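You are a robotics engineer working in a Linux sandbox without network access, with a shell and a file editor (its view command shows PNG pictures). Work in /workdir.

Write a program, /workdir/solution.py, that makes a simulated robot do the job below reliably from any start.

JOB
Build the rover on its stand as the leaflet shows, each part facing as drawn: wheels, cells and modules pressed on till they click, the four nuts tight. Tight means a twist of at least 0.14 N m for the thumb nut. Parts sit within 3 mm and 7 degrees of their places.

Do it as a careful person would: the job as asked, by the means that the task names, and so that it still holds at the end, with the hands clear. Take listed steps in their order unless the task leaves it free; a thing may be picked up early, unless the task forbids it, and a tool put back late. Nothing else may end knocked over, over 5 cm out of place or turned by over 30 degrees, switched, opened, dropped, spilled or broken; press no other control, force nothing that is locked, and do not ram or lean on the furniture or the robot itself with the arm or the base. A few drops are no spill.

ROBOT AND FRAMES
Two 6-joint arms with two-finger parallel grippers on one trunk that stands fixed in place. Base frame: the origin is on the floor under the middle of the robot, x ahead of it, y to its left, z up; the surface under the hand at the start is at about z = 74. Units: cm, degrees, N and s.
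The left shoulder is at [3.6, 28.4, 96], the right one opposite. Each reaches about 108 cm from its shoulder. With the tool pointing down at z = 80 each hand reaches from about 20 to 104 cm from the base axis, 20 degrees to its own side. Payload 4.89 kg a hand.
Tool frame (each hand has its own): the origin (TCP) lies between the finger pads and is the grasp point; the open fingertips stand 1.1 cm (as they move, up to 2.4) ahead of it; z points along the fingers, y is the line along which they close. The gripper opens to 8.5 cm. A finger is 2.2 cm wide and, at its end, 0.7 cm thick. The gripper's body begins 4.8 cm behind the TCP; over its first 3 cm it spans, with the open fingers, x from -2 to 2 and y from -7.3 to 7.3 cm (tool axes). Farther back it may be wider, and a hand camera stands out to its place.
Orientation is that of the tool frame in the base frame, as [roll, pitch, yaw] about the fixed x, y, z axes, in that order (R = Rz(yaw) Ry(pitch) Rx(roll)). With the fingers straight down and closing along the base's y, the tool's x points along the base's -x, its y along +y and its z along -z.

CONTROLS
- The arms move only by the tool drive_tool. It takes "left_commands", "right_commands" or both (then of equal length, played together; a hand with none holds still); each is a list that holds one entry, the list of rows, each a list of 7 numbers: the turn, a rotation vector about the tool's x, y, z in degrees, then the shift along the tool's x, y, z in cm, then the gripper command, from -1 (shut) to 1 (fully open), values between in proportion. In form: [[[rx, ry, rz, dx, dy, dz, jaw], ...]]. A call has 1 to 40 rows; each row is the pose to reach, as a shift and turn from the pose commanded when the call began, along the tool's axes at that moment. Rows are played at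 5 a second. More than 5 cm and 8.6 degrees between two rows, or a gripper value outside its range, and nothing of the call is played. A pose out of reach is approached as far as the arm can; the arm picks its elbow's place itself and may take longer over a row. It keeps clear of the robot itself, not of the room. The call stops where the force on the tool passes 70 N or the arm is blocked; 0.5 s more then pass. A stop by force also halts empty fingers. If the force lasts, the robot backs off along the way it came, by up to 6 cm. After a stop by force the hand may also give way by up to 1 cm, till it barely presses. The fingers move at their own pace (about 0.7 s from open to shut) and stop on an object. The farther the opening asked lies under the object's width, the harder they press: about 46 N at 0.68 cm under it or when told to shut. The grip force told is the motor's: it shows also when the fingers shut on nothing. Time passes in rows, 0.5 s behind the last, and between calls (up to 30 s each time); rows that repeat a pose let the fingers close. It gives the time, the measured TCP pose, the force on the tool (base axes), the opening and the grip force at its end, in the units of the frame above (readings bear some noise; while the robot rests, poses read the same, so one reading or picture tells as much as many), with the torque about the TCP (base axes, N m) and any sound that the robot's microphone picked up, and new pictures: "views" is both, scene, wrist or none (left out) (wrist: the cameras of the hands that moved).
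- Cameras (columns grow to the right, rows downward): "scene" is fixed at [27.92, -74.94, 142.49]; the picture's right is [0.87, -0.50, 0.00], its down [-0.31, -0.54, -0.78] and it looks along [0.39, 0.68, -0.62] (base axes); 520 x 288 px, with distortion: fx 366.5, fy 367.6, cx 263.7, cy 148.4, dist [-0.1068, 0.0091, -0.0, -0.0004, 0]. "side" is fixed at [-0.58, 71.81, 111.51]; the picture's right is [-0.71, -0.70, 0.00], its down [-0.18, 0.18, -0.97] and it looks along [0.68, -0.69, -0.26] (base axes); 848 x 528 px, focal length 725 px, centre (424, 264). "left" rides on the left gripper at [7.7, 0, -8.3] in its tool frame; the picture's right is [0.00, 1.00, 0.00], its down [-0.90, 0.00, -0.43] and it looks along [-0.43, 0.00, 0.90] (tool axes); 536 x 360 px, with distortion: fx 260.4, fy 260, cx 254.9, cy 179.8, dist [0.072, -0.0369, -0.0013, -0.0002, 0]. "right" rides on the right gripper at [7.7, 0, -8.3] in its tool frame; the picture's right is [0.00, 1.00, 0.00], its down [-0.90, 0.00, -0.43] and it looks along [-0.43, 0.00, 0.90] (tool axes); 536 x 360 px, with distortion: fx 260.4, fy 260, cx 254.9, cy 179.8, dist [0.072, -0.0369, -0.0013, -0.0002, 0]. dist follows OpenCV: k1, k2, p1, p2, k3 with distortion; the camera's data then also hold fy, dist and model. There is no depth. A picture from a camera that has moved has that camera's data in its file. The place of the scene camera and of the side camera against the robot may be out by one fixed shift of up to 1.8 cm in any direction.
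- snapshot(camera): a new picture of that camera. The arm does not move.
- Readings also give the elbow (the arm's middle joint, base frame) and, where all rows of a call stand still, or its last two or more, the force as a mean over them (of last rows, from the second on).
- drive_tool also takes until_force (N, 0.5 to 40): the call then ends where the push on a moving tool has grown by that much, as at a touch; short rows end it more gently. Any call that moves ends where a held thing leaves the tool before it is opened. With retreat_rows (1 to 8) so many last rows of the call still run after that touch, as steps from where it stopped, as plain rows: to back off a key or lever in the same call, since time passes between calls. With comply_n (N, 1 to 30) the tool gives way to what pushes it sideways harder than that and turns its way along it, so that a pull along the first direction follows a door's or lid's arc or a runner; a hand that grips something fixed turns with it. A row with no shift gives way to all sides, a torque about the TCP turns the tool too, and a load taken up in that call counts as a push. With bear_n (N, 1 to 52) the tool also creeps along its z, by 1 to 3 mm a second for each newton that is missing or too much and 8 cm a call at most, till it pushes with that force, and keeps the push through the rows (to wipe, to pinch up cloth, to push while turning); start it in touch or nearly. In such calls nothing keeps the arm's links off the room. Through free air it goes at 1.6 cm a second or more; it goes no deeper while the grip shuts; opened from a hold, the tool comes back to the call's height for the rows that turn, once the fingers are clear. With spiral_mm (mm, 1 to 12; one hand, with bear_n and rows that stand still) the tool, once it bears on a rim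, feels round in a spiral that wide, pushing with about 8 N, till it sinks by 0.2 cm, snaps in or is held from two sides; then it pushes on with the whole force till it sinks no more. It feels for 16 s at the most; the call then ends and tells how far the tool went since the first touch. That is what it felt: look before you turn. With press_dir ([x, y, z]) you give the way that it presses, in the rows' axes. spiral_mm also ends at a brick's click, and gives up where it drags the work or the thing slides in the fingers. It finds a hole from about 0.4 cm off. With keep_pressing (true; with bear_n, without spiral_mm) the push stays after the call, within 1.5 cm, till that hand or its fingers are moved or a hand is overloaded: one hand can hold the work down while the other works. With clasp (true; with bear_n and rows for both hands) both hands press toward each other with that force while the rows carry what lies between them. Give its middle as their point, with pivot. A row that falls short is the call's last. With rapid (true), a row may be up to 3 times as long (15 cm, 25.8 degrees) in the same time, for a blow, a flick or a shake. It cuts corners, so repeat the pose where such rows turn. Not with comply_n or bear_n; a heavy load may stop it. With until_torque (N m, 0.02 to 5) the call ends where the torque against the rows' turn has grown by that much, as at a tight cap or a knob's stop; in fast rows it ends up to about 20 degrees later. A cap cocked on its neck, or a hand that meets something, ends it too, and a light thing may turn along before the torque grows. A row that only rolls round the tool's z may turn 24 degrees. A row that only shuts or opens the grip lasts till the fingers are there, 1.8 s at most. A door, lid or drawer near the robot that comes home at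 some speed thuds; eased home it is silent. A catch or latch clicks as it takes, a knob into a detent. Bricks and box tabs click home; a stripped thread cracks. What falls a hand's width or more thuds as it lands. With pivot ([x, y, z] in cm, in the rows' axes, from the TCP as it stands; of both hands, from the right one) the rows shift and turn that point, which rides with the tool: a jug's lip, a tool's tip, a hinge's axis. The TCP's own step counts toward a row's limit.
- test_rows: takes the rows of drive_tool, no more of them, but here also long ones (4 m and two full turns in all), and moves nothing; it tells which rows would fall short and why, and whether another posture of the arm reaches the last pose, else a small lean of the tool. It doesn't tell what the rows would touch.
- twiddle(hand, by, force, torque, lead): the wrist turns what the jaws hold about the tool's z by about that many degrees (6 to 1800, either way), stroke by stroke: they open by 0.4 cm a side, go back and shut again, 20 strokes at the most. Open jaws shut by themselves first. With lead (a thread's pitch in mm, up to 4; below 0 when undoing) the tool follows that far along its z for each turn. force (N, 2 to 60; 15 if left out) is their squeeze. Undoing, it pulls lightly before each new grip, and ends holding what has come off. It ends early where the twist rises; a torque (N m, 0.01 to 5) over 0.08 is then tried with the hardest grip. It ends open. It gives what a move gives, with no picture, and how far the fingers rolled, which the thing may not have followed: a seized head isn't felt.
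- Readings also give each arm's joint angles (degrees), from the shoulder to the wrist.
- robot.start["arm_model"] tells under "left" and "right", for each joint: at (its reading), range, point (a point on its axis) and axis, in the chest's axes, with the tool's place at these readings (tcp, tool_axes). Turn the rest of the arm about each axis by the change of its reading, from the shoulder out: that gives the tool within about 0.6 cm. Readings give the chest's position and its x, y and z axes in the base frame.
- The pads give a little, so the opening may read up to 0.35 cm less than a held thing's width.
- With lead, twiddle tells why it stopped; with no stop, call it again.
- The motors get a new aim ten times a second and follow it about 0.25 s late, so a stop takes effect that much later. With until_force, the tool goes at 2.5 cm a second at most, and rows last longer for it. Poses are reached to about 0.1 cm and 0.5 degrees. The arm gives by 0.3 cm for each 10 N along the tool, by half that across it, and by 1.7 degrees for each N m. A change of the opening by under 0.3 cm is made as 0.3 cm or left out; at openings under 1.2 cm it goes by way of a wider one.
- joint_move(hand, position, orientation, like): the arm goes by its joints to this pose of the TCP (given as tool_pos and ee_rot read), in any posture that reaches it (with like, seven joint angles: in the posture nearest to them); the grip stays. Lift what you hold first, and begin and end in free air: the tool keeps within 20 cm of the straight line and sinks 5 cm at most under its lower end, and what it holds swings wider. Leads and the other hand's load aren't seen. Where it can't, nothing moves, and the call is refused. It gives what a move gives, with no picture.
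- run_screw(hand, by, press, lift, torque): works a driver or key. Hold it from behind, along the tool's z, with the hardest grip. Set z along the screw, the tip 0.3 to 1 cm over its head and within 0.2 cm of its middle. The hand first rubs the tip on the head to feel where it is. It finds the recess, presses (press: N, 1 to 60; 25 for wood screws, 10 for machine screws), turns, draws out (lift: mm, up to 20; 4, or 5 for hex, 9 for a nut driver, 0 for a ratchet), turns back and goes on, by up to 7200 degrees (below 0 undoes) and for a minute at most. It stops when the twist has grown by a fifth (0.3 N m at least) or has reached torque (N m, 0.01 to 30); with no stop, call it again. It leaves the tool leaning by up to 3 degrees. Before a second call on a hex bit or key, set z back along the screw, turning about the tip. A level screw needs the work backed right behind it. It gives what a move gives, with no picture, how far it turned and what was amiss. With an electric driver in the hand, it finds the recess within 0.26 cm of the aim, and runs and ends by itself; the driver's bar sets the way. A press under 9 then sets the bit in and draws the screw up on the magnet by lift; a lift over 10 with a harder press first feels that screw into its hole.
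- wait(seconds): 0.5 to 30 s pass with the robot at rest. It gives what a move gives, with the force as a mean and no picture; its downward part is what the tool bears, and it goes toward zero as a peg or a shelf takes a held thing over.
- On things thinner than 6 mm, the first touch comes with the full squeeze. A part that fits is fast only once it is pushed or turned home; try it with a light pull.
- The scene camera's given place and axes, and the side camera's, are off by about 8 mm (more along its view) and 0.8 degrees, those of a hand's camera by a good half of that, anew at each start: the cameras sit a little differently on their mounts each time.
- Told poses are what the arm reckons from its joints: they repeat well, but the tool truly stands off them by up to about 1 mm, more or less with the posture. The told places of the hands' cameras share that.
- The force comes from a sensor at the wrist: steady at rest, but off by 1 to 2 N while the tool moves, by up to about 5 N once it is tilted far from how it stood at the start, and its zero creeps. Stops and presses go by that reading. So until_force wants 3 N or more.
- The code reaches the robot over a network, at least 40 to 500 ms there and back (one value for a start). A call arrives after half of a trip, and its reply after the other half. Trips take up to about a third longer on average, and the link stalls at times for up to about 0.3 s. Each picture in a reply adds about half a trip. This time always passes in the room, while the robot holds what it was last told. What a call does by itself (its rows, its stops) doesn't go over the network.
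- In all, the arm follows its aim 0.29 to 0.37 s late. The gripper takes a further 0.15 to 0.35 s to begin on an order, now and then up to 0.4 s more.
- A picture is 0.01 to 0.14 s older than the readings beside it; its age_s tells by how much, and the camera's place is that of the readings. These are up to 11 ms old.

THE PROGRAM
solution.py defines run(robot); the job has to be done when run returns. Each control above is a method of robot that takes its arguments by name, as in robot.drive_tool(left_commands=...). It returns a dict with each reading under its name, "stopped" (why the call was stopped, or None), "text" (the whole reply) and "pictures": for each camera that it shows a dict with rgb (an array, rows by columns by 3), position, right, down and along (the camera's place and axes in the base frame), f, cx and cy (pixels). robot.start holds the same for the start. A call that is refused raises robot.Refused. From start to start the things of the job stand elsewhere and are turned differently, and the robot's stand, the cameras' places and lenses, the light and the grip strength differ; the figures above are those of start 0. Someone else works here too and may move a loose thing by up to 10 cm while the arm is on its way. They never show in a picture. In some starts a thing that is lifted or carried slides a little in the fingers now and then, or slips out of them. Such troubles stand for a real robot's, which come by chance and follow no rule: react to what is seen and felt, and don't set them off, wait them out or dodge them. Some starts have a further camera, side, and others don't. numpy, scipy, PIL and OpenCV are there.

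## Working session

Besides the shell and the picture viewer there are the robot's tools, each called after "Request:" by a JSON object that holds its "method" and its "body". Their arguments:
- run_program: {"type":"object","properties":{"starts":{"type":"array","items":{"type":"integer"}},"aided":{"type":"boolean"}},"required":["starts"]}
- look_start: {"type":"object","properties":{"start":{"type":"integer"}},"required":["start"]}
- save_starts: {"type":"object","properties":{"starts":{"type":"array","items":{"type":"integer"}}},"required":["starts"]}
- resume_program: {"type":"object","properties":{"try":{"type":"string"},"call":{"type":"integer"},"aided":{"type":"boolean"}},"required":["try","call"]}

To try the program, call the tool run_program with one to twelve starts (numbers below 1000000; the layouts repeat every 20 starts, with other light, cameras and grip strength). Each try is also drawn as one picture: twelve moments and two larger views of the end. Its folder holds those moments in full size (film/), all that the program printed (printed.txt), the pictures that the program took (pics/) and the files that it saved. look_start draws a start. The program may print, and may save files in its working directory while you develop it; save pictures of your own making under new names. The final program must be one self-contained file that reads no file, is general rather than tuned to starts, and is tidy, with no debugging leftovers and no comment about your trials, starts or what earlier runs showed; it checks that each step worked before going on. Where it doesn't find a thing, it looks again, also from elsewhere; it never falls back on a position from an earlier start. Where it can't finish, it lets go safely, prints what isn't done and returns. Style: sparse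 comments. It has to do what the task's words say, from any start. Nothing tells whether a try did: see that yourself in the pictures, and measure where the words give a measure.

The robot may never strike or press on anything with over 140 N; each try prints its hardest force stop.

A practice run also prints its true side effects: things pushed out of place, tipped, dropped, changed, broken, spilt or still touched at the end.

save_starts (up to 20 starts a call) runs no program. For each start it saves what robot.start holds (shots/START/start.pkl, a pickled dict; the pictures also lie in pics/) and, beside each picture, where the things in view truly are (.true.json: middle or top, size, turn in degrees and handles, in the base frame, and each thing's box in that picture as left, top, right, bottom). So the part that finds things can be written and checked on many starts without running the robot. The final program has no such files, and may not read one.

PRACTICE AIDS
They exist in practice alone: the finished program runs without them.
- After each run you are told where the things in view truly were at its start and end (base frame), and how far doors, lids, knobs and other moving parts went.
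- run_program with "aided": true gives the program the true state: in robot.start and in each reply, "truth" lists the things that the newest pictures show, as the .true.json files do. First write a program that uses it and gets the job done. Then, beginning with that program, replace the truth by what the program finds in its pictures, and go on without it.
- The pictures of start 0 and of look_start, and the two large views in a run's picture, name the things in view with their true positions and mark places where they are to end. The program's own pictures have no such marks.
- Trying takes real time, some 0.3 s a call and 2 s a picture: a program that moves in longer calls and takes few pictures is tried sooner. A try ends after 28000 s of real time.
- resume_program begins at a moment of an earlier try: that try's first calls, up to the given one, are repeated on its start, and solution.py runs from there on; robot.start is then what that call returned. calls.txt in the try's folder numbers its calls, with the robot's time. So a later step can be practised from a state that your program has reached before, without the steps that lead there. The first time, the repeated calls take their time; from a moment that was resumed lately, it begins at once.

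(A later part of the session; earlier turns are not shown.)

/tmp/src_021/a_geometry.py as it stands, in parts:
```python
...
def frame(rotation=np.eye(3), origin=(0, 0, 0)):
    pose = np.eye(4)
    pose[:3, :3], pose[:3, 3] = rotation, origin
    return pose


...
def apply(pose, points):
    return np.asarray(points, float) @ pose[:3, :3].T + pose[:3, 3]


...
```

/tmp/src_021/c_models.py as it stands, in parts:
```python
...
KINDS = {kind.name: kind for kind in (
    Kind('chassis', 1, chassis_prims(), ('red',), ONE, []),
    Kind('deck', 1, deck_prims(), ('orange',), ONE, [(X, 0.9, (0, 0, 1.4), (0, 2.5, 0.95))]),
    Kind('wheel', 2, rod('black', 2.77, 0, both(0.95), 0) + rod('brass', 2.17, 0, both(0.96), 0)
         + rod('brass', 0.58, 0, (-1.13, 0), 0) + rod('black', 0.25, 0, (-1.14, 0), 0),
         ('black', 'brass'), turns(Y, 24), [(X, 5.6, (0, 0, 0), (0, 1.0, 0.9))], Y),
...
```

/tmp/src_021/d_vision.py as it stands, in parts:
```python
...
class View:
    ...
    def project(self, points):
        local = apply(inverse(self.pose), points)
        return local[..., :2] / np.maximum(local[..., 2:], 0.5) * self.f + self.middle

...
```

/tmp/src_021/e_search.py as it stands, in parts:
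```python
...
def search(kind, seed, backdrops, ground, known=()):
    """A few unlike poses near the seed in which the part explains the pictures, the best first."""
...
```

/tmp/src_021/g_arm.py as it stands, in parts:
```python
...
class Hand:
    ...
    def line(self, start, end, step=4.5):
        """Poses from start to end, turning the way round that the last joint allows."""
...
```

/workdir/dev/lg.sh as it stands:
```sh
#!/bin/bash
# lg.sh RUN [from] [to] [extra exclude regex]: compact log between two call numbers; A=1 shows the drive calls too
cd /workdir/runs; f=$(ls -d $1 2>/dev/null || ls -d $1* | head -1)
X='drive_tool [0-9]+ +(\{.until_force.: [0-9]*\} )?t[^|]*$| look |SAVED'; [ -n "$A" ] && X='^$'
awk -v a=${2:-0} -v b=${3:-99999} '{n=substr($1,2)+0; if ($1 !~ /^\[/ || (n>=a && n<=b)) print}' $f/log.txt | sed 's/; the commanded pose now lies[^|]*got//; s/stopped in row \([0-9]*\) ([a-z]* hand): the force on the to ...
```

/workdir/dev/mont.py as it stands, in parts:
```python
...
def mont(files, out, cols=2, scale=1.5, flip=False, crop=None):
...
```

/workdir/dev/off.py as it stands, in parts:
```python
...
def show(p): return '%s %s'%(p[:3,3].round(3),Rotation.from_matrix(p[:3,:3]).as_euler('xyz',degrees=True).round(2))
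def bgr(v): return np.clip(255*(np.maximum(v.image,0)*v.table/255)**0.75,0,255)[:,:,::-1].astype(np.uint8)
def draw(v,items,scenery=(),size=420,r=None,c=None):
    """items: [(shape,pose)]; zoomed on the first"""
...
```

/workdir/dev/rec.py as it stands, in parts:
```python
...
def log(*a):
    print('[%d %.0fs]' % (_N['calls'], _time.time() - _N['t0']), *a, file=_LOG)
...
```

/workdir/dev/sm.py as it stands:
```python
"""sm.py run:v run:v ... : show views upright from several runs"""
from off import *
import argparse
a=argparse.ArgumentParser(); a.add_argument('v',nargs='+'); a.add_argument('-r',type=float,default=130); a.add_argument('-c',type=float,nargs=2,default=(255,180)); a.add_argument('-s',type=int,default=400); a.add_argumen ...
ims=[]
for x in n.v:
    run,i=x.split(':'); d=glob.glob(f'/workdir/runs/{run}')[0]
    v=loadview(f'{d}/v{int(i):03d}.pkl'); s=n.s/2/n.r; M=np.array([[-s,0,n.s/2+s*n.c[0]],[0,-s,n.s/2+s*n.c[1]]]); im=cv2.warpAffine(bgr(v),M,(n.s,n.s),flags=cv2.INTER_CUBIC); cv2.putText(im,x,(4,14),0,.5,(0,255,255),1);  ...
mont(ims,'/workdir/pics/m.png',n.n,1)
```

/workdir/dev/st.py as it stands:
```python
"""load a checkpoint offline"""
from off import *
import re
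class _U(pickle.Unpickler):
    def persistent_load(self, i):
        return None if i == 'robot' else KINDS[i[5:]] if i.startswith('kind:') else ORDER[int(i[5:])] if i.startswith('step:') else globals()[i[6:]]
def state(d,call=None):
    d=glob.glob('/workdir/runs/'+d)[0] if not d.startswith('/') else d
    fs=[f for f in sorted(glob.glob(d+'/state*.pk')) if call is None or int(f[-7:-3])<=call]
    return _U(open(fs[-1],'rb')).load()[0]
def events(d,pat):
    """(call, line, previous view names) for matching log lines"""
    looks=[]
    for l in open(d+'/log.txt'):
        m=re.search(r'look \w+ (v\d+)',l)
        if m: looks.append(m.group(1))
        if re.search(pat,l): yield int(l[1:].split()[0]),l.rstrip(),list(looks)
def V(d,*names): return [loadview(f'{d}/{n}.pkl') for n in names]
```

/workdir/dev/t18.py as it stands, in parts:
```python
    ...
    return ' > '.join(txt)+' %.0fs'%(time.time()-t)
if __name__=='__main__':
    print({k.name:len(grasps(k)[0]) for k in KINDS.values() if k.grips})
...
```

View /workdir/pics/m.png

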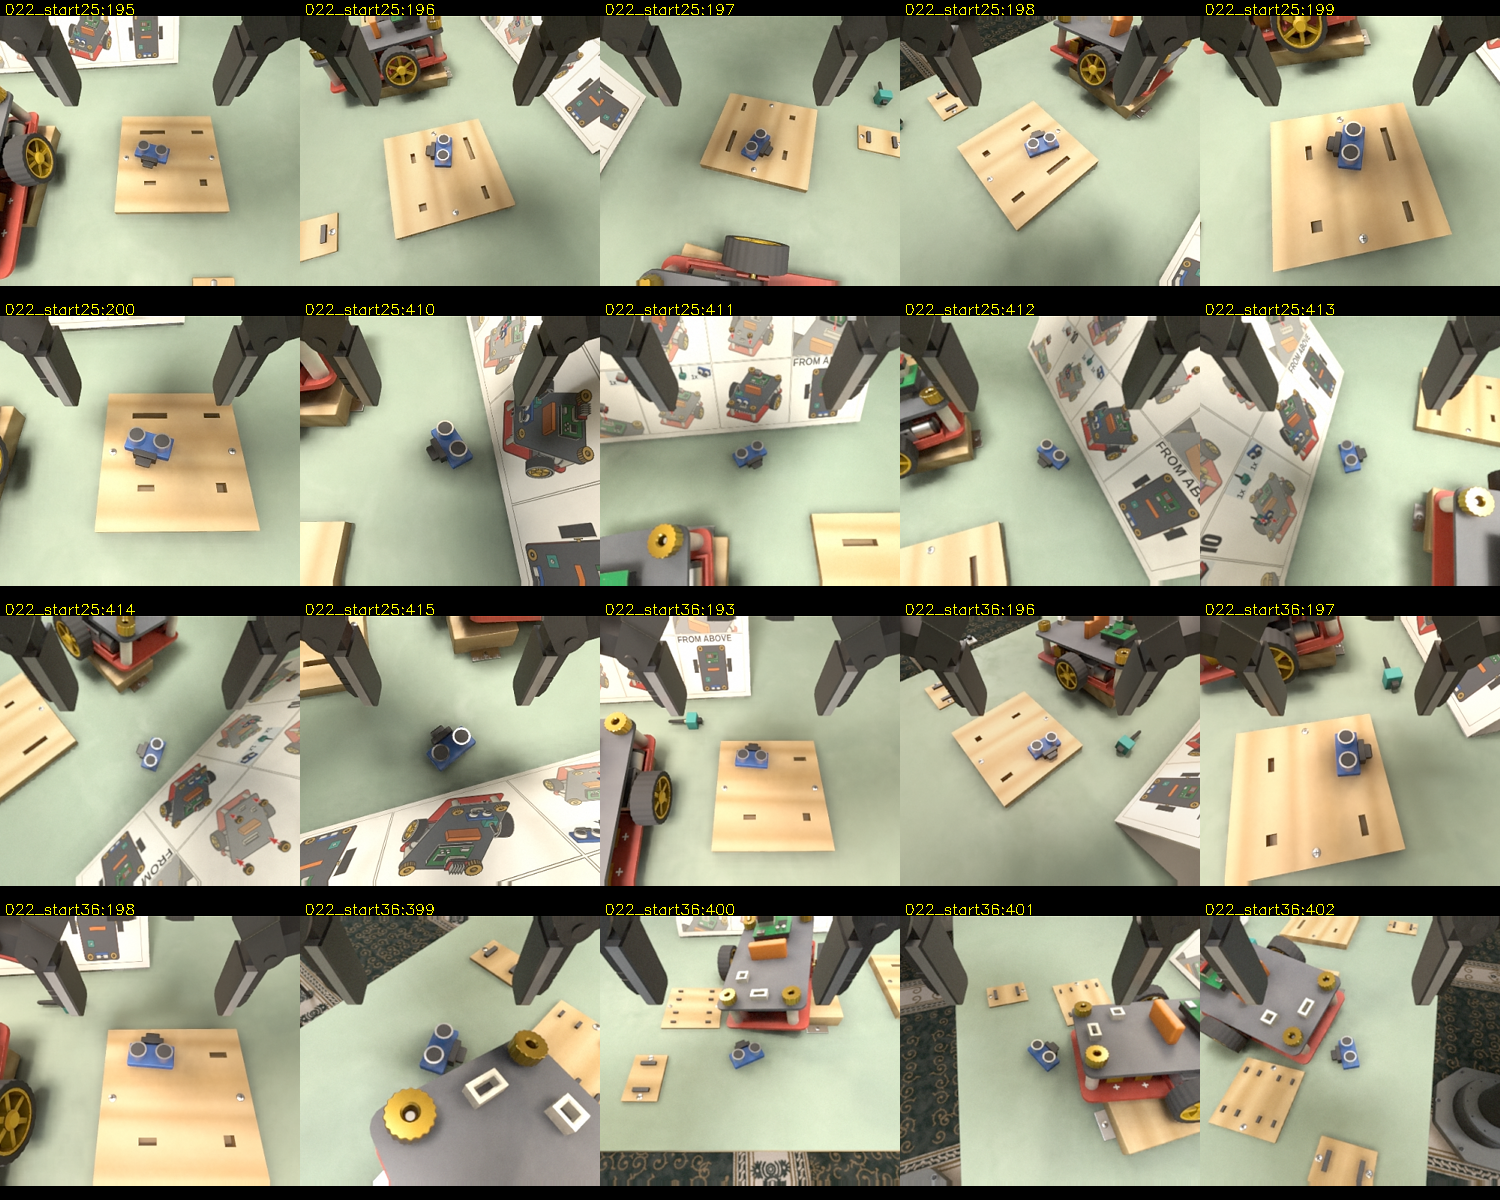

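```bash
cd /workdir/dev && cat > t21.py <<'EOF'
from st import *
def ortho(v,stand,z,xs,ys,ppc=28):
    X_,Y_=np.meshgrid(np.arange(xs[0],xs[1],1/ppc),np.arange(ys[1],ys[0],-1/ppc))
    P=apply(stand,np.stack([X_,Y_,X_*0+z],-1)); uv=v.project(P).astype(np.float32)
    im=cv2.remap(bgr(v),uv,None,cv2.INTER_CUBIC)
    for x in range(int(xs[0])+1,int(xs[1]),2):
        c=int((x-xs[0])*ppc); cv2.line(im,(c,0),(c,12),(255,0,0)); cv2.putText(im,str(x),(c-8,24),0,.4,(255,0,0))
    for y in range(int(ys[0])+1,int(ys[1]),2):
        r=int((ys[1]-y)*ppc); cv2.line(im,(0,r),(12,r),(255,0,0)); cv2.putText(im,str(y),(14,r+4),0,.4,(255,0,0))
    return im
if __name__=='__main__':
    ims=[]
    for run,names in (('022_start36',('v401','v400')),('022_start25',('v414','v198'))):
        w=state(run,0 or 60); d='/workdir/runs/'+run
        for v in V(d,*names): ims.append(ortho(v,w.bench.stand,2.2,(-13,13),(-9,9)))
    mont(ims,'/workdir/pics/m.png',2,1)
EOF
OMP_NUM_THREADS=1 python3 t21.py
```

```text
(no output)
```

View /workdir/pics/m.png

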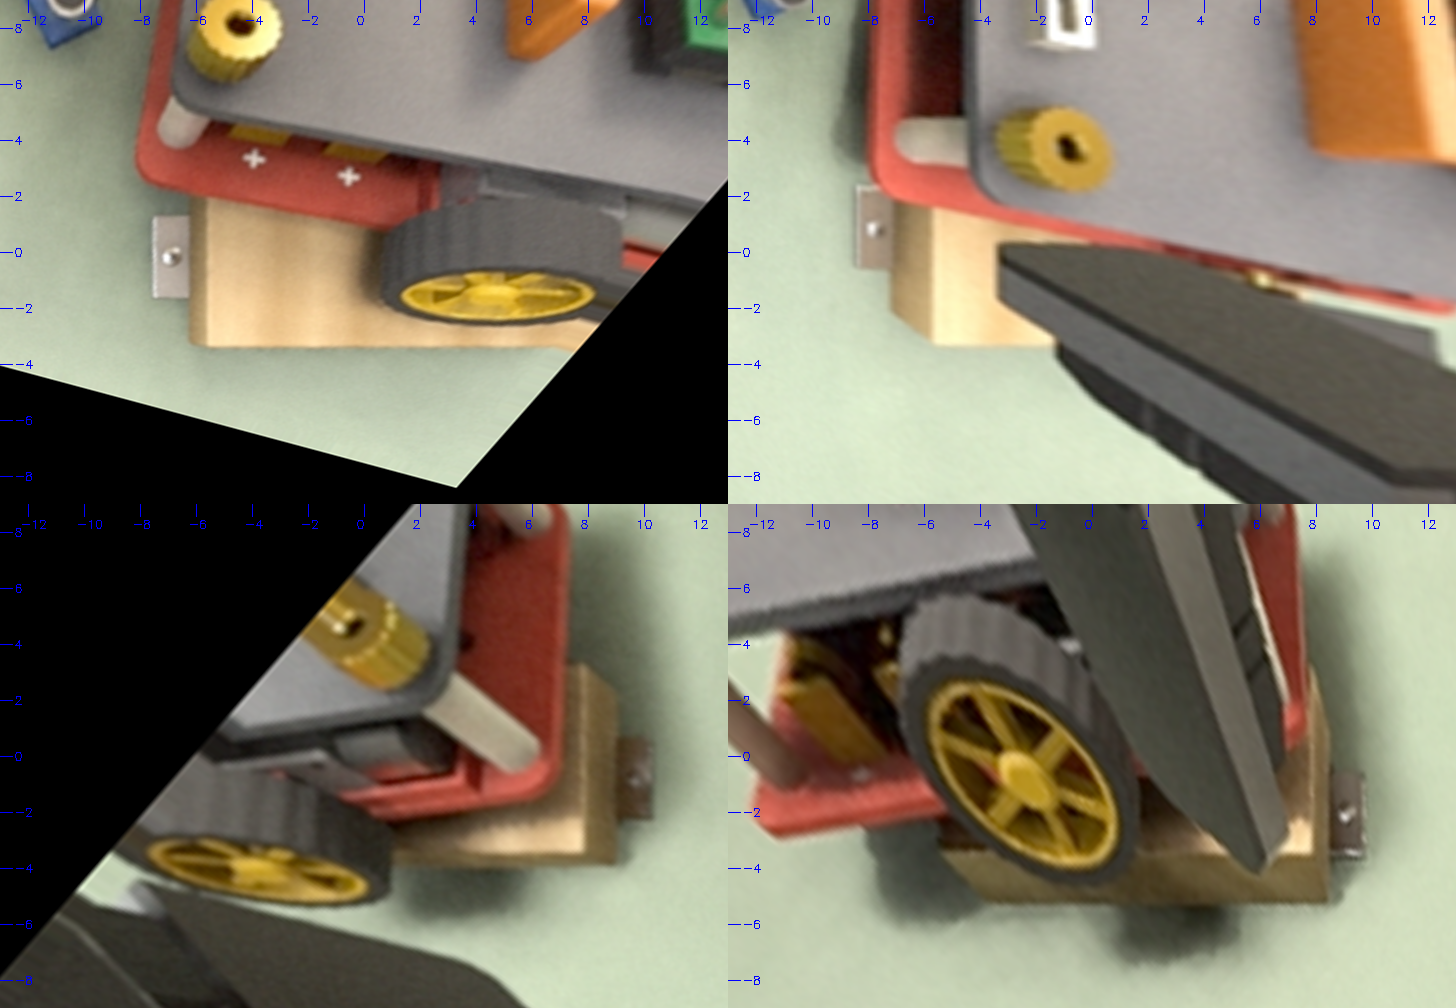

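```bash
cd /workdir && cat > dev/t22.py <<'EOF'
import re,glob,sys
for d in sorted(glob.glob('/workdir/runs/02[0-9]_start*')+glob.glob('/workdir/runs/019_start*')):
    if len(sys.argv)>1 and d.split('/')[-1]<sys.argv[1]: continue
    kind=None; out={}; prev=None
    for l in open(d+'/log.txt'):
        m=re.search(r'plan (\w+) .*(seat|layover)$',l)
        if m: kind=m.group(1) if m.group(2)=='seat' else None; prev=None
        m=re.search(r'left (-?[\d.]+) F (-?[\d.]+) d.*(True|False)',l)
        if m and kind in('wheel','board','driver','sonar','radio','cell'):
            if m.group(3)=='True' and prev: out.setdefault(kind,[]).append('%s@%s'%(prev[1],prev[0])); kind=None
            prev=m.groups()
    print(d.split('/')[-1].ljust(12),' | '.join('%s %s'%(k,' '.join(v)) for k,v in out.items() if k!='cell'))
EOF
python3 dev/t22.py; grep -h "heard" runs/022_start39/log.txt | sed 's/.*| heard/heard/' | sort | uniq -c; A=1 W=200 dev/lg.sh 022_start36 577 588 'left -?[0-9]'
```

```text
019_start0   wheel 23.1@-0.02 24.1@-0.80
019_start1   wheel 9.6@0.07 21.4@-0.07
019_start2   wheel 9.2@0.01
019_start3   wheel 24.8@-0.06 24.7@0.03
019_start4   wheel 9.3@0.02 8.8@0.03
019_start5   wheel 21.8@-0.00 7.9@-0.06
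019_start6   wheel 22.9@0.02 29.0@-0.27
019_start7   wheel 21.1@-0.01 6.1@0.13
020_start10  wheel 24.6@0.06 12.4@0.08 | board 12.4@0.45 | driver 20.2@0.27 | sonar 11.9@0.45 | radio 12.3@0.35
020_start11  wheel 13.5@0.13 38.7@-0.51 | board 12.8@0.44 | driver 13.0@0.38 | sonar 23.7@0.47 | radio 13.5@0.35
020_start12  wheel 12.5@0.06 12.8@0.05 | board 13.6@0.52 | driver 13.0@0.41 | sonar 13.8@0.46 | radio 22.2@0.32
020_start13  wheel 23.8@0.07 21.0@-0.00 | board 32.1@0.55 | driver 29.7@0.37 | sonar 31.1@0.46 | radio 18.0@0.27
020_start14  wheel 26.3@0.03 11.2@0.05 | board 31.0@0.32 | driver 19.6@0.31 | sonar 14.6@0.58 | radio 19.8@0.31
020_start15  wheel 12.7@0.15 10.2@0.06 | board 11.2@0.39
020_start8   wheel 45.9@-0.16 9.6@0.09 | board 20.8@0.55 | driver 21.0@0.43 | sonar 30.3@0.43 | radio 10.1@0.38
020_start9   wheel 23.4@0.03 10.1@0.04
021_start1   
021_start17  
022_start20  wheel 23.0@0.06 23.2@0.07
022_start21  wheel 12.6@0.17 21.6@0.00 | board 22.7@0.53 | driver 12.6@0.39 | sonar 18.6@0.32 | radio 18.6@0.17
022_start22  wheel 24.8@0.03 26.4@0.01 | board 29.6@0.30 | driver 30.4@0.33 | sonar 14.3@0.50 | radio 17.4@0.19
022_start23  wheel 12.2@0.09 11.3@0.08 | board 14.8@0.55 | driver 13.7@0.37 | sonar 12.0@0.27 | radio 12.5@0.42
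022_start24  wheel 11.4@0.03 11.6@0.05 | board 15.7@0.57 | driver 13.5@0.41 | sonar 12.6@0.41 | radio 11.5@0.36
022_start25  wheel 25.2@0.06 49.9@-0.59 | board 14.3@0.54 | driver 16.9@0.19
022_start26  wheel 25.4@0.10 23.7@0.01
022_start27  wheel 9.8@0.07 10.2@0.06 | board 27.1@0.54 | driver 18.5@0.34 | sonar 22.9@0.53 | radio 9.8@0.37
022_start36  wheel 12.5@0.11 22.8@0.00 | board 28.3@0.31 | driver 29.3@0.28
022_start37  wheel 22.3@0.09 10.7@0.02 | board 16.3@0.25 | driver 19.1@0.30 | sonar 23.4@0.56 | radio 10.9@0.39
022_start38  wheel 20.9@0.02 8.2@0.04
022_start39  wheel 10.8@0.14 20.6@-0.01 | board 19.8@0.44 | driver 12.9@0.48 | sonar 27.4@0.24 | radio 17.5@0.35
      8 heard: snap
[577] r drive_tool 4 {'until_force': 7} t1913 [63.03 12.95 85.68] F [-0.2 -0.4 0.4] T [0.05 -0.01 -0.01] w 4.4 g 36.9 
[578] r drive_tool 6 {'until_force': 15} t1916 [62.98 12.94 85.24] F [-0.5 -0.9 3.6] T [0.1 0.05 0.] w 4.4 g 36.8 
[579] r drive_tool 6 t1918 [63. 12.98 85.11] F [-1.8 -2.1 9.5] T [0.09 0.13 0.] w 4.4 g 37.1 
[580] r drive_tool 6 t1920 [63.01 12.99 85.06] F [-3.8 -4.2 19.9] T [0.09 0.28 -0.01] w 4.4 g 36.6 
[581] r drive_tool 6 t1922 [63.01 12.98 85.03] F [-5.2 -5.1 27.6] T [0.01 0.36 0.] w 4.4 g 36.6 
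[582] r drive_tool 6 t1924 [63.07 12.97 84.73] F [-5.2 -4.8 32.9] T [-0.05 0.33 0.1] w 4.4 g 36.6 
[583] r drive_tool 6 t1926 [63.15 12.99 84.6] F [-4. -4. 38.9] T [-0.14 0.26 -0.01] w 4.4 g 36.6 
[584] r drive_tool 6 t1928 [63.24 13.02 84.28] F [-2.6 -3.6 41.9] T [0.01 0.19 -0.04] w 4.4 g 36.8 
[585] r drive_tool 6 t1930 [63.13 13.04 83.36] F [-3.3 -2.5 34.1] T [-0.05 0.21 -0.07] w 4.4 g 35.3 
[586] r drive_tool 6 t1932 [63.13 13.06 83.35] F [-4.9 -5. 44.2] T [-0.06 0.33 -0.11] w 4.4 g 35.4 
[587] r drive_tool 6 t1934 [63.11 13.08 83.33] F [-8.5 -9.3 53.7] T [-0.61 0.3 -0.09] w 4.4 g 35.7 
[587] MISS [0. 0. 0.]
[588] r drive_tool 16 t1938 [62.97 12.94 86.42] F [0.3 -0.7 0.3] T [0.11 0.06 -0.01] w 4.4 g 34.8 
```

```bash
cd /workdir/dev && cat > t23.py <<'EOF'
from st import *
def P(a,b): return frame(Rotation.from_euler('xyz',np.array(b.split(),float),degrees=True).as_matrix(),np.array(a.split(),float))
def picks(kind,pats=('020_start*','022_start*')):
    """(dir, pose on the table, [2 close views, pre-grasp view, hold view], held pose, review view)"""
    for d in sorted(sum([glob.glob('/workdir/runs/'+p) for p in pats],[])):
        looks=[]; cur=None; rec=None
        for l in open(d+'/log.txt'):
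            m=re.search(r'look \w+ (v\d+)',l)
            if m: looks.append(m.group(1))
            g=re.findall(r'\[([^\]]*)\]',l)
            if 'inspected ' in l:
                cur=None
                if 'inspected '+kind in l: cur=P(g[3],g[4]); n=len(looks)
            if '] hold [' in l:
                rec=None
                if cur is not None and len(looks)==n+2: rec=[d,cur,looks[-4:],P(g[1],g[2])]
                cur=None
            if '] review ' in l and rec: yield rec+[looks[-1]]; rec=None
if __name__=='__main__':
    k=KINDS[sys.argv[1]]; ims=[]
    R=list(picks(k.name)); print(len(R))
    for d,pose,names,held,rv in [R[int(i)] for i in sys.argv[2:]]:
        vs=V(d,*names,rv); print(d[-11:],show(pose),show(held))
        for v in vs[:2]: ims.append(draw(v,[(k.shape,pose)],size=380))
        for v in vs[3:]: ims.append(draw(v,[(k.shape,v.tool@held)],size=380))
    mont(ims,'/workdir/pics/m.png',4,1)
EOF
OMP_NUM_THREADS=1 python3 t23.py sonar 0 1 -1 -2
```

```text
45
020_start10 [ 45.112 -33.127  75.202] [-171.69  -89.99  155.68] [-1.704  0.007  1.849] [ 4.58 88.86  4.55]
020_start10 [ 47.516 -32.185  75.19 ] [-172.31  -89.97   82.73] [0.991 0.006 3.188] [179.98  45.12   0.07]
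022_start39 [ 77.188 -14.215  75.197] [  -0.01    0.02 -179.26] [-0.258  0.002  3.123] [180.    -0.37   0.04]
022_start39 [60.63  37.03  75.196] [-177.25  -89.99   -2.56] [1.057 0.001 3.218] [179.99  46.48   0.  ]
```

View /workdir/pics/m.png

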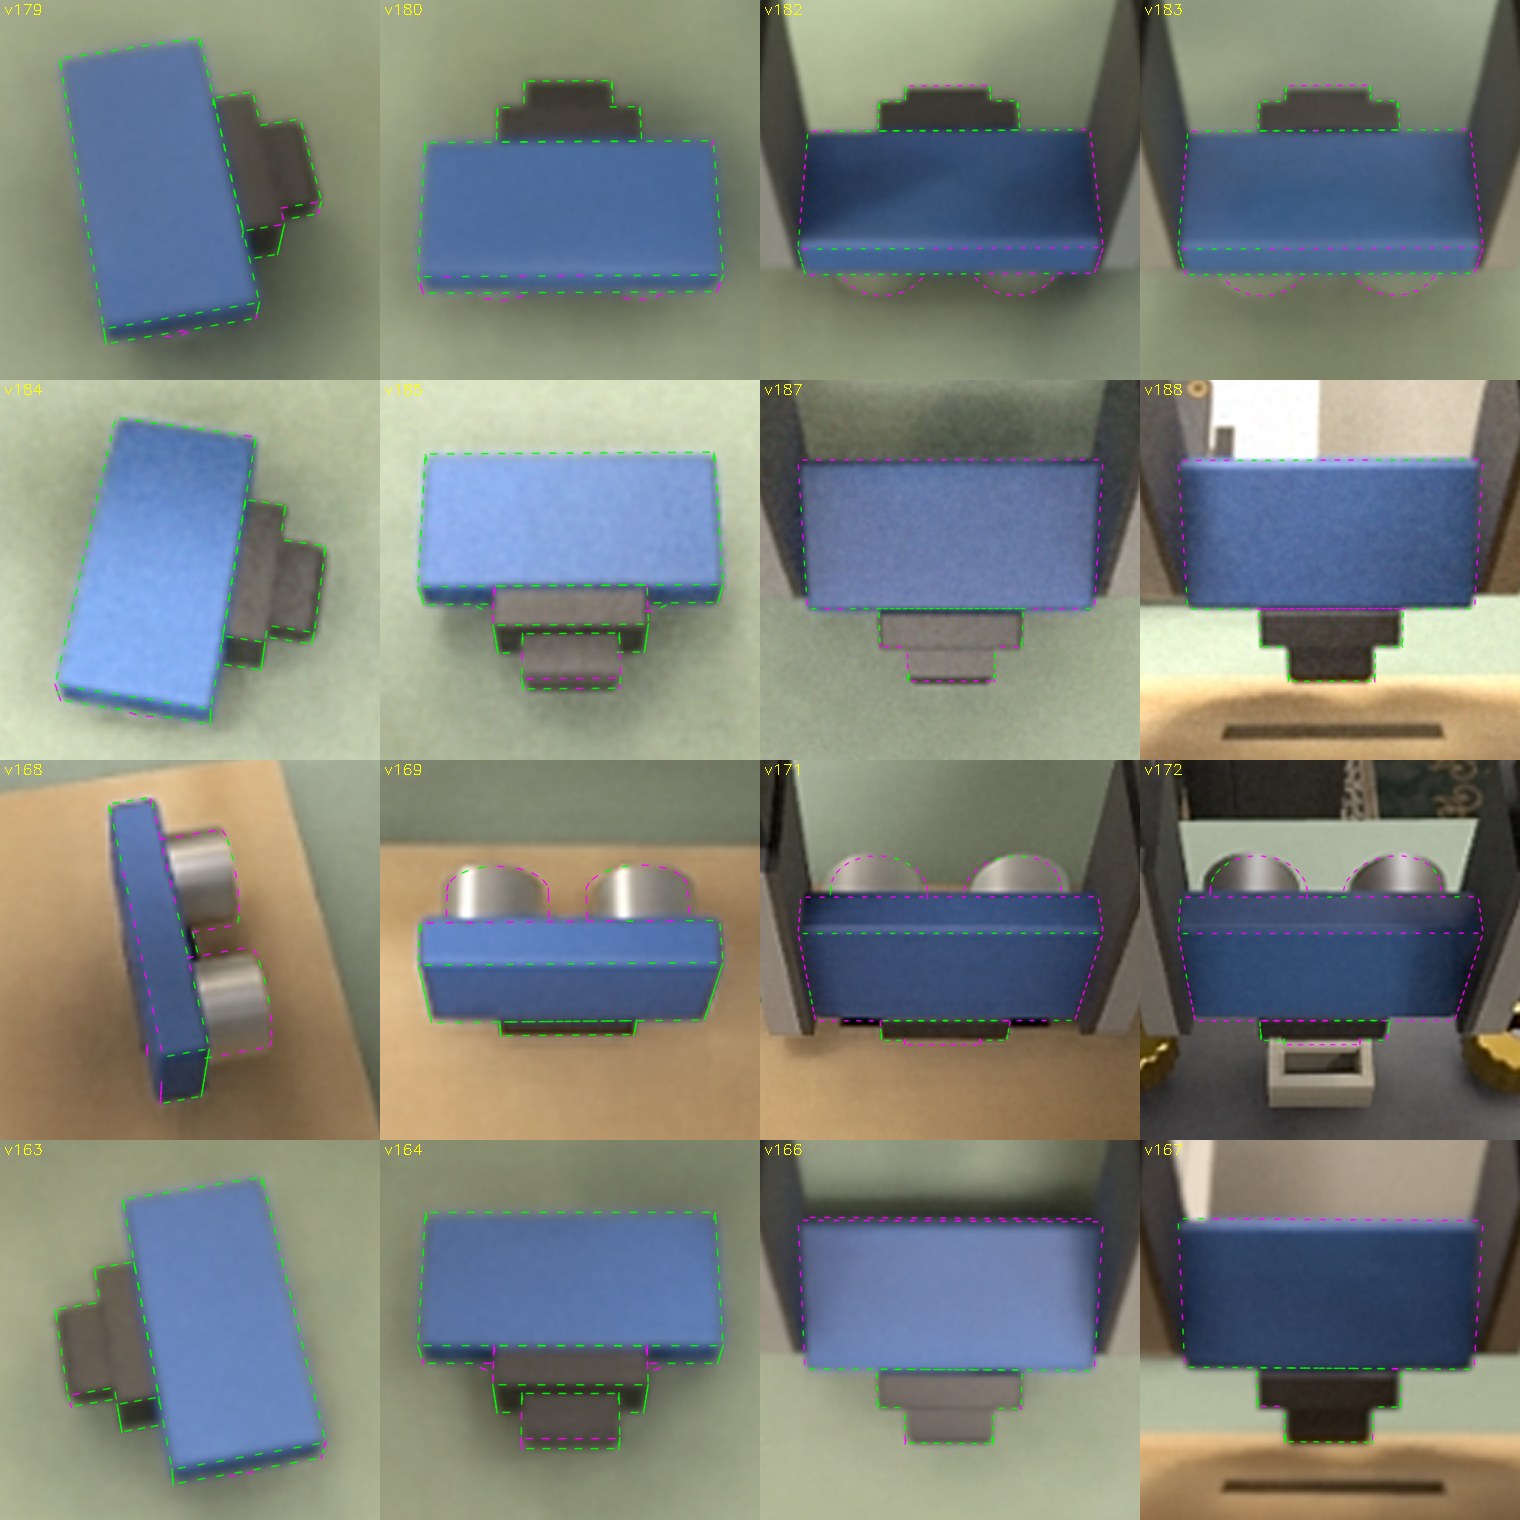

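```bash
cd /workdir/dev && cat > t24.py <<'EOF'
import re,glob,sys,collections,numpy as np
S=collections.defaultdict(list)
for d in sorted(glob.glob('/workdir/runs/02[0-9]_start*')):
    kind=None
    for l in open(d+'/log.txt'):
        m=re.search(r'plan (\w+) .*(seat|layover)$',l)
        if m: kind=m.group(1); where=m.group(2); first=True
        m=re.search(r'review d\[(.*?)\] r\[(.*?)\] aside ([\d.]+) ([\d.]+) ([\d.]+)',l)
        if m and first:
            first=False; r=np.array(m.group(2).split(),float); a=float(m.group(3))
            S[kind].append((r[1],a))
            if abs(r[1])>2.5 or a>(0.15 if kind=='wheel' else .08): print(d[-11:],kind,where,re.sub(r' +',' ',l.strip()))
for k,v in S.items():
    v=np.array(v); print(k,len(v),'rot pct',np.percentile(np.abs(v[:,0]),[50,90,99]).round(2),'aside',np.percentile(v[:,1],[50,90,99]).round(3))
EOF
python3 t24.py
```

```text
020_start10 cell seat [229 401s] review d[ 0.144 0.001 -0.163] r[-0. 2.6 -0.18] aside 0.017 0.35 0.34
020_start10 driver seat [538 2470s] review d[0.057 0.001 0.072] r[ 0.06 -0.31 -0.07] aside 0.092 0.41 0.36
020_start10 sonar layover [593 2588s] review d[ 0.008 0.004 -0.075] r[ 0.07 2.51 -0.06] aside 0.037 0.55 0.57
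020_start11 cell seat [200 453s] review d[ 0.144 0.002 -0.052] r[ 0. 1.03 -0.2 ] aside 0.084 0.35 0.37
020_start11 spacer seat [248 563s] review d[-0.109 0.015 -0.025] r[ 0.02 -0.91 -0. ] aside 0.102 0.28 0.29
020_start11 sonar layover [534 2571s] review d[-0.018 0.006 0.041] r[-0.18 4.42 0.17] aside 0.012 0.57 0.62
020_start12 spacer seat [296 593s] review d[ 0.171 -0.002 0.008] r[-0. 0.84 0. ] aside 0.141 0.3 0.26
020_start12 driver layover [596 2519s] review d[-0.019 0.006 0.056] r[-0.03 2.83 0.11] aside 0.015 0.3 0.36
020_start12 sonar seat [672 2660s] review d[0.131 0.001 0.07 ] r[ 0.07 2.35 -0.12] aside 0.099 0.18 0.26
020_start12 radio seat [713 2754s] review d[-0.161 -0.002 0.06 ] r[ 0.01 -2.89 -0.04] aside 0.045 0.25 0.19
020_start13 spacer seat [347 720s] review d[ 0.114 -0. 0.004] r[ 0.01 2.36 -0. ] aside 0.093 0.35 0.28
020_start13 deck seat [371 783s] review d[ 0.12 0.01 -0.273] r[-0.1 -2.65 0.12] aside 0.068 0.14 0.47
020_start13 radio seat [721 3163s] review d[-0.097 0. -0.01 ] r[-0. -2.57 -0.1 ] aside 0.044 0.27 0.26
020_start14 nut seat [331 673s] review d[-0.068 0.005 0.01 ] r[ 0.04 -3.03 0. ] aside 0.023 0.32 0.25
020_start14 sonar seat [558 2527s] review d[0.133 0. 0.197] r[-0.09 4.84 -0.08] aside 0.148 0.33 0.29
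020_start14 radio seat [600 2632s] review d[-0.179 0.01 0.164] r[ 0.14 -2.96 0.01] aside 0.014 0.27 0.27
020_start15 spacer seat [292 570s] review d[0.055 0.004 0.083] r[-0.02 1.07 0. ] aside 0.094 0.28 0.15
/020_start8 cell seat [245 480s] review d[ 0.148 0.004 -0.23 ] r[-0. 4.04 -0.1 ] aside 0.018 0.38 0.3
/020_start8 spacer seat [293 572s] review d[-0.1 -0.002 -0.004] r[ 0.05 -2.71 0. ] aside 0.081 0.29 0.23
/020_start8 spacer seat [316 622s] review d[0.052 0.006 0.127] r[ 0.02 0.33 -0. ] aside 0.118 0.17 0.21
/020_start9 cell seat [209 399s] review d[ 0.146 -0.005 -0.218] r[-0.01 3.74 -0.22] aside 0.014 0.38 0.32
/020_start9 spacer seat [281 555s] review d[0.064 0.007 0.085] r[ 0.06 -0.2 -0. ] aside 0.103 0.31 0.26
/021_start1 nut layover [129 239s] review d[ 0.074 0.003 -0.033] r[ 0.03 -2.68 0. ] aside 0.065 0.27 0.42
/021_start1 nut layover [146 273s] review d[ 0.055 0.002 -0.162] r[ 0.01 -2.85 0.02] aside 0.031 0.27 0.38
/021_start1 nut layover [163 300s] review d[ 0.038 0.011 -0.221] r[ 0.03 -1.62 0.04] aside 0.093 0.32 0.36
/021_start1 nut layover [180 326s] review d[-0.02 0.001 -0.031] r[-0.03 -3.63 0.03] aside 0.039 0.34 0.25
/021_start1 nut layover [206 374s] review d[ 0.095 0.005 -0.136] r[-0.02 -3. -0.04] aside 0.041 0.3 0.43
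021_start17 nut layover [108 173s] review d[ 0.141 0.003 -0.024] r[-0.03 3.81 0.03] aside 0.096 0.27 0.34
021_start17 nut layover [223 314s] review d[ 0.028 0.006 -0.117] r[ 0.01 -3.81 0.01] aside 0.015 0.35 0.35
022_start20 spacer seat [278 676s] review d[ 0.08 -0.003 0.072] r[-0.03 2.53 0. ] aside 0.107 0.31 0.27
022_start21 spacer seat [298 767s] review d[0.129 0. 0.027] r[-0.02 1.65 0. ] aside 0.119 0.2 0.19
022_start21 sonar layover [564 2830s] review d[0.039 0.004 0.034] r[-0.06 3.23 0.03] aside 0.054 0.43 0.77
022_start21 radio seat [652 3022s] review d[-0.173 -0.009 0.102] r[ 0.07 -4.13 0.01] aside 0.013 0.3 0.24
022_start22 cell seat [200 505s] review d[ 0.134 0.008 -0.317] r[-0. 4.57 -0.04] aside 0.082 0.39 0.34
022_start22 driver layover [529 2661s] review d[-0.116 -0.002 0.19 ] r[ 0.07 -2.61 0. ] aside 0.026 0.31 0.5
022_start22 driver seat [547 2694s] review d[-0.011 0.008 0.235] r[0.06 1.5 0.04] aside 0.120 0.38 0.34
022_start22 sonar seat [610 2848s] review d[-0.099 -0.003 0.191] r[-0.04 -4.51 0.07] aside 0.126 0.17 0.2
022_start22 radio seat [651 2939s] review d[-0.179 0.008 0.114] r[ 0.03 -4.17 -0.02] aside 0.011 0.3 0.23
022_start23 cell seat [174 451s] review d[ 0.08 0.013 -0.163] r[-0. 3.38 -0.05] aside 0.034 0.38 0.37
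022_start23 cell seat [197 494s] review d[ 0.099 0.007 -0.204] r[-0. 3.36 -0.08] aside 0.042 0.36 0.31
022_start23 spacer seat [245 620s] review d[ 0.06 0.008 -0.135] r[-0.03 -2.71 -0. ] aside 0.042 0.31 0.3
022_start23 radio seat [632 2881s] review d[-0.117 -0.006 0.056] r[-0.06 -2.91 0.03] aside 0.014 0.27 0.22
022_start24 cell seat [225 550s] review d[ 0.132 -0.005 -0.143] r[-0. 2.61 -0.2 ] aside 0.020 0.35 0.36
022_start24 sonar seat [611 2871s] review d[0.131 0.003 0.11 ] r[0.02 3.2 0.07] aside 0.105 0.18 0.24
022_start25 spacer seat [255 605s] review d[-0.052 0.007 -0.1 ] r[ 0.15 -3.56 0. ] aside 0.104 0.29 0.22
022_start25 sonar seat [554 2639s] review d[ 0.195 -0.006 0.118] r[ 0. 4.8 -0.03] aside 0.128 0.17 0.26
022_start26 cell seat [223 510s] review d[ 0.108 -0.007 -0.174] r[-0. 3.13 -0.16] aside 0.018 0.35 0.38
022_start26 spacer seat [294 662s] review d[-0.013 0.004 -0.027] r[-0.04 -2.51 -0. ] aside 0.027 0.28 0.26
022_start27 spacer seat [235 567s] review d[-0.055 0.001 0.055] r[-0.02 -3.94 -0. ] aside 0.008 0.31 0.16
022_start27 sonar layover [562 2697s] review d[ 0.064 0.006 -0.001] r[-0. 3.13 0.02] aside 0.054 0.51 0.61
022_start27 sonar layover [587 2769s] review d[-0.028 -0.004 0.048] r[ 0.05 4.12 -0.11] aside 0.006 0.51 0.6
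022_start27 sonar layover [611 2832s] review d[-0.049 -0.001 0.035] r[ 0.02 3.17 -0.01] aside 0.020 0.51 0.58
022_start27 radio layover [681 3007s] review d[ 0.08 -0.004 -0.014] r[-0.02 3.3 0.03] aside 0.048 0.38 0.44
022_start36 spacer seat [234 561s] review d[-0.087 0.002 -0.008] r[ 0.05 -2.65 0. ] aside 0.072 0.24 0.2
022_start36 spacer seat [303 712s] review d[0.067 0.01 0.05 ] r[ 0.09 2.65 -0. ] aside 0.084 0.26 0.21
022_start36 sonar seat [576 2645s] review d[-0.038 -0.003 0.122] r[-0.12 3.11 0.14] aside 0.009 0.37 0.33
022_start37 spacer seat [305 734s] review d[0.103 0.001 0.102] r[-0. 2.61 0. ] aside 0.144 0.27 0.3
022_start37 spacer seat [328 790s] review d[0.131 0.012 0.08 ] r[ 0.09 4.13 -0. ] aside 0.153 0.29 0.25
022_start37 sonar layover [578 2704s] review d[-0.027 0.007 0.109] r[0.05 3.17 0.02] aside 0.042 0.58 0.62
022_start37 radio layover [623 2827s] review d[-0.011 0.01 0.023] r[-0.08 2.63 0.19] aside 0.006 0.52 0.43
022_start37 radio seat [640 2854s] review d[-0.175 0.006 0.082] r[-0.03 -2.55 -0.04] aside 0.048 0.25 0.23
022_start38 cell seat [184 427s] review d[-0.013 0.006 -0.127] r[ 0. 0.42 -0.13] aside 0.088 0.33 0.37
022_start38 spacer seat [231 517s] review d[ 0.011 -0.007 0.125] r[-0.03 0.08 -0. ] aside 0.089 0.46 0.2
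022_start39 cell seat [217 504s] review d[ 0.156 0.013 -0.318] r[0. 4.38 0.03] aside 0.067 0.36 0.35
022_start39 sonar seat [576 2650s] review d[-0.025 0.002 0.083] r[-0.22 3.79 0.14] aside 0.030 0.38 0.36
driver 40 rot pct [0.34 1.3  2.74] aside [0.026 0.053 0.109]
motor 40 rot pct [0.32 1.12 1.96] aside [0.015 0.042 0.054]
wheel 40 rot pct [0.16 0.44 0.55] aside [0.02  0.048 0.057]
cell 44 rot pct [0.76 3.37 4.49] aside [0.022 0.064 0.086]
spacer 91 rot pct [0.84 2.51 3.96] aside [0.032 0.094 0.145]
deck 20 rot pct [0.06 0.17 2.18] aside [0.03  0.063 0.068]
nut 96 rot pct [0.55 1.8  3.81] aside [0.021 0.05  0.093]
board 19 rot pct [0.28 0.51 0.65] aside [0.015 0.043 0.062]
sonar 45 rot pct [1.92 3.99 4.82] aside [0.029 0.088 0.139]
radio 28 rot pct [1.56 3.06 4.16] aside [0.026 0.05  0.073]
```

```bash
cd /workdir && for r in 022_start20 022_start38; do n=$(grep "==== 15" runs/$r/log.txt | head -1 | sed 's/^\[\([0-9]*\).*/\1/'); echo $r $n; W=210 dev/lg.sh $r $n 99999 'regrasp|at grasp|bore|twiddle' | head -42; awk -v a=$n '{n=substr($1,2)+0; if(n>=a&&/ look /) printf "%s:%s ", n,$5}' runs/$r/log.txt | cut -c1-600; echo; done
```

```text
022_start20 446
[446] realign d[0.047 -0.046 0.] r[-0.01 0. -0.19] 0.35
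[446] CHECK nut d[0.03 0.045 0.008] r[-0.66 -2.53 0.02] [0.05 2.61] 0.61 True
[446] plan board [54.279 8.223 74.783] [-0.11 -0.11 64.57] left 0.17 [54.274 8.22 76.92] [179.89 0.11 154.57] -> [74.906 7.968 83.585] [179.96 -0.08 90.18] seat
[450] inspected board d[0.039 -0.048 -0.064] r[-0.04 0.12 0.19] [54.319 8.174 74.718] [-0.02 -0.03 64.77] [2.51 0.59 0.38]
[450] plan board [54.319 8.174 74.718] [-0.02 -0.03 64.77] left 0.17 [54.318 8.174 76.855] [179.97 0.02 154.77] -> [74.906 7.968 83.585] [179.96 -0.08 90.18] seat
[455] hold [-0.043 0.007 2.175] [179.8 -0.11 90.02] pre d[-0.032 -0.002 -0.01] r[0.02 -0.16 0.04] free d[0.015 -0. -0.046] r[0.01 -0.04 -0.] 0.45
[457] l drive_tool 15 t1656 [57.26 8.19 89.36] F [0.1 0.4 0.1] T [-0.06 0. -0.01] w 0.0 g 23.5 | stopped in row 5 (left hand): the held thing left the tool; the commanded pose is now the measured one
[457] SETBACK the left hand stopped in row 5 (left hand): the held thing left the tool
[505] LOOKED; missing ['board']
[505] SETBACK none is in sight
[543] LOOKED; missing ['board']
[543] SETBACK none is in sight
[581] LOOKED; missing ['board']
[581] SETBACK none is in sight
[585] END cpu 103 rss 340
446:v141 448:v142 450:v143 452:v144 455:v145 460:v146 462:v147 464:v148 467:v149 469:v150 471:v151 473:v152 475:v153 477:v154 480:v155 482:v156 484:v157 486:v158 488:v159 490:v160 492:v161 494:v162 496:v163 499:v164 501:v165 503:v166 505:v167 507:v168 509:v169 511:v170 513:v171 515:v172 518:v173 520:v174 522:v175 524:v176 526:v177 528:v178 530:v179 532:v180 534:v181 537:v182 539:v183 541:v184 543:v185 545:v186 547:v187 549:v188 551:v189 553:v190 556:v191 558:v192 560:v193 562:v194 564:v195 566:v196 568:v197 570:v198 572:v199 575:v200 577:v201 579:v202 581:v203 

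022_start38 438
[438] realign d[0.014 -0.128 0.002] r[0.01 0.02 0.27] 0.34
[438] CHECK nut d[0.06 -0.018 0.073] r[-0.27 -4. -0.04] [0.1 4.01] 0.58 True
[438] plan board [83.591 -25.563 74.749] [0.49 -0.52 -120.09] right 0.2 [83.585 -25.537 76.886] [-179.48 0.49 149.92] -> [74.738 2.95 83.509] [179.81 -0.1 -89.83] seat
[442] inspected board d[0.013 0.06 -0.044] r[0.66 0.19 0.07] [83.604 -25.503 74.706] [-0. -0.04 -120.01] [2.56 0.52 0.41]
[442] plan board [83.604 -25.503 74.706] [-0. -0.04 -120.01] right 0.18 [83.605 -25.502 76.843] [-179.96 -0. 149.99] -> [74.738 2.95 83.509] [179.81 -0.1 -89.83] seat
[447] hold [-0.097 0.001 2.101] [-179.8 0.15 -90.03] pre d[-0.057 -0.016 -0.016] r[-0.02 -0.3 0.08] free d[-0.009 -0. -0.032] r[0. -0.07 -0.01] 0.38
[449] r drive_tool 22 t1532 [80.47 -15.4 86.84] F [0. -0.9 0.3] T [0.11 0. 0.] w 0.0 g 28.7 | heard: thud | stopped in row 9 (right hand): the held thing left the tool; the commanded pose is now the measured on
[449] SETBACK the right hand stopped in row 9 (right hand): the held thing left the tool
[498] LOOKED; missing []
[498] shove board [87.331 -12.35 75.62] [-179.8 5.92 171.65] right -1.38 [88.587 -7.891 76.665] [-180. 0. 165.] -> [86.18 -16.874 76.665] [-180. 0. 165.]
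[502] SETBACK the board is not where it was
[550] LOOKED; missing []
[550] shove board [87.308 -12.357 75.632] [-179.6 5.69 171.58] right -1.39 [88.56 -7.904 76.674] [-180. 0. 165.] -> [86.153 -16.887 76.674] [-180. 0. 165.]
[554] SETBACK the board is not where it was
[602] LOOKED; missing []
[602] shove board [87.342 -12.366 75.6] [-179.69 5.62 171.71] right -1.37 [88.595 -7.907 76.646] [-180. 0. 165.] -> [86.188 -16.89 76.646] [-180. 0. 165.]
[606] SETBACK the board is not where it was
[654] LOOKED; missing []
[654] shove board [87.33 -12.374 75.594] [-179.85 5.68 171.79] right -1.38 [88.585 -7.91 76.645] [-180. 0. 165.] -> [86.178 -16.893 76.645] [-180. 0. 165.]
[658] SETBACK the board is not where it was
[706] LOOKED; missing []
[706] shove board [87.313 -12.369 75.643] [179.83 5.65 171.81] right -1.4 [88.569 -7.899 76.699] [-180. 0. 165.] -> [86.162 -16.882 76.699] [-180. 0. 165.]
[710] SETBACK the board is not where it was
[758] LOOKED; missing []
[758] shove board [87.319 -12.347 75.613] [-179.6 5.62 171.64] right -1.39 [88.571 -7.891 76.656] [-180. 0. 165.] -> [86.164 -16.874 76.656] [-180. 0. 165.]
[762] SETBACK the board is not where it was
[810] LOOKED; missing ['board']
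[810] SETBACK none is in sight
[814] END cpu 123 rss 349
438:v140 440:v141 442:v142 444:v143 447:v144 453:v145 455:v146 457:v147 460:v148 462:v149 464:v150 466:v151 468:v152 470:v153 473:v154 475:v155 477:v156 479:v157 481:v158 483:v159 485:v160 487:v161 489:v162 492:v163 494:v164 496:v165 498:v166 500:v167 502:v168 505:v169 507:v170 509:v171 512:v172 514:v173 516:v174 518:v175 520:v176 522:v177 525:v178 527:v179 529:v180 531:v181 533:v182 535:v183 537:v184 539:v185 541:v186 544:v187 546:v188 548:v189 550:v190 552:v191 554:v192 557:v193 559:v194 561:v195 564:v196 566:v197 568:v198 570:v199 572:v200 574:v201 577:v202 579:v203 581:v204 583:v205 585:v2
```

```bash
cd /workdir/dev && OMP_NUM_THREADS=1 python3 sm.py 022_start20:{146,147,148,149} 022_start38:{145,146,167,168} -r 110 -s 380 -n 4
```

```text
(no output)
```

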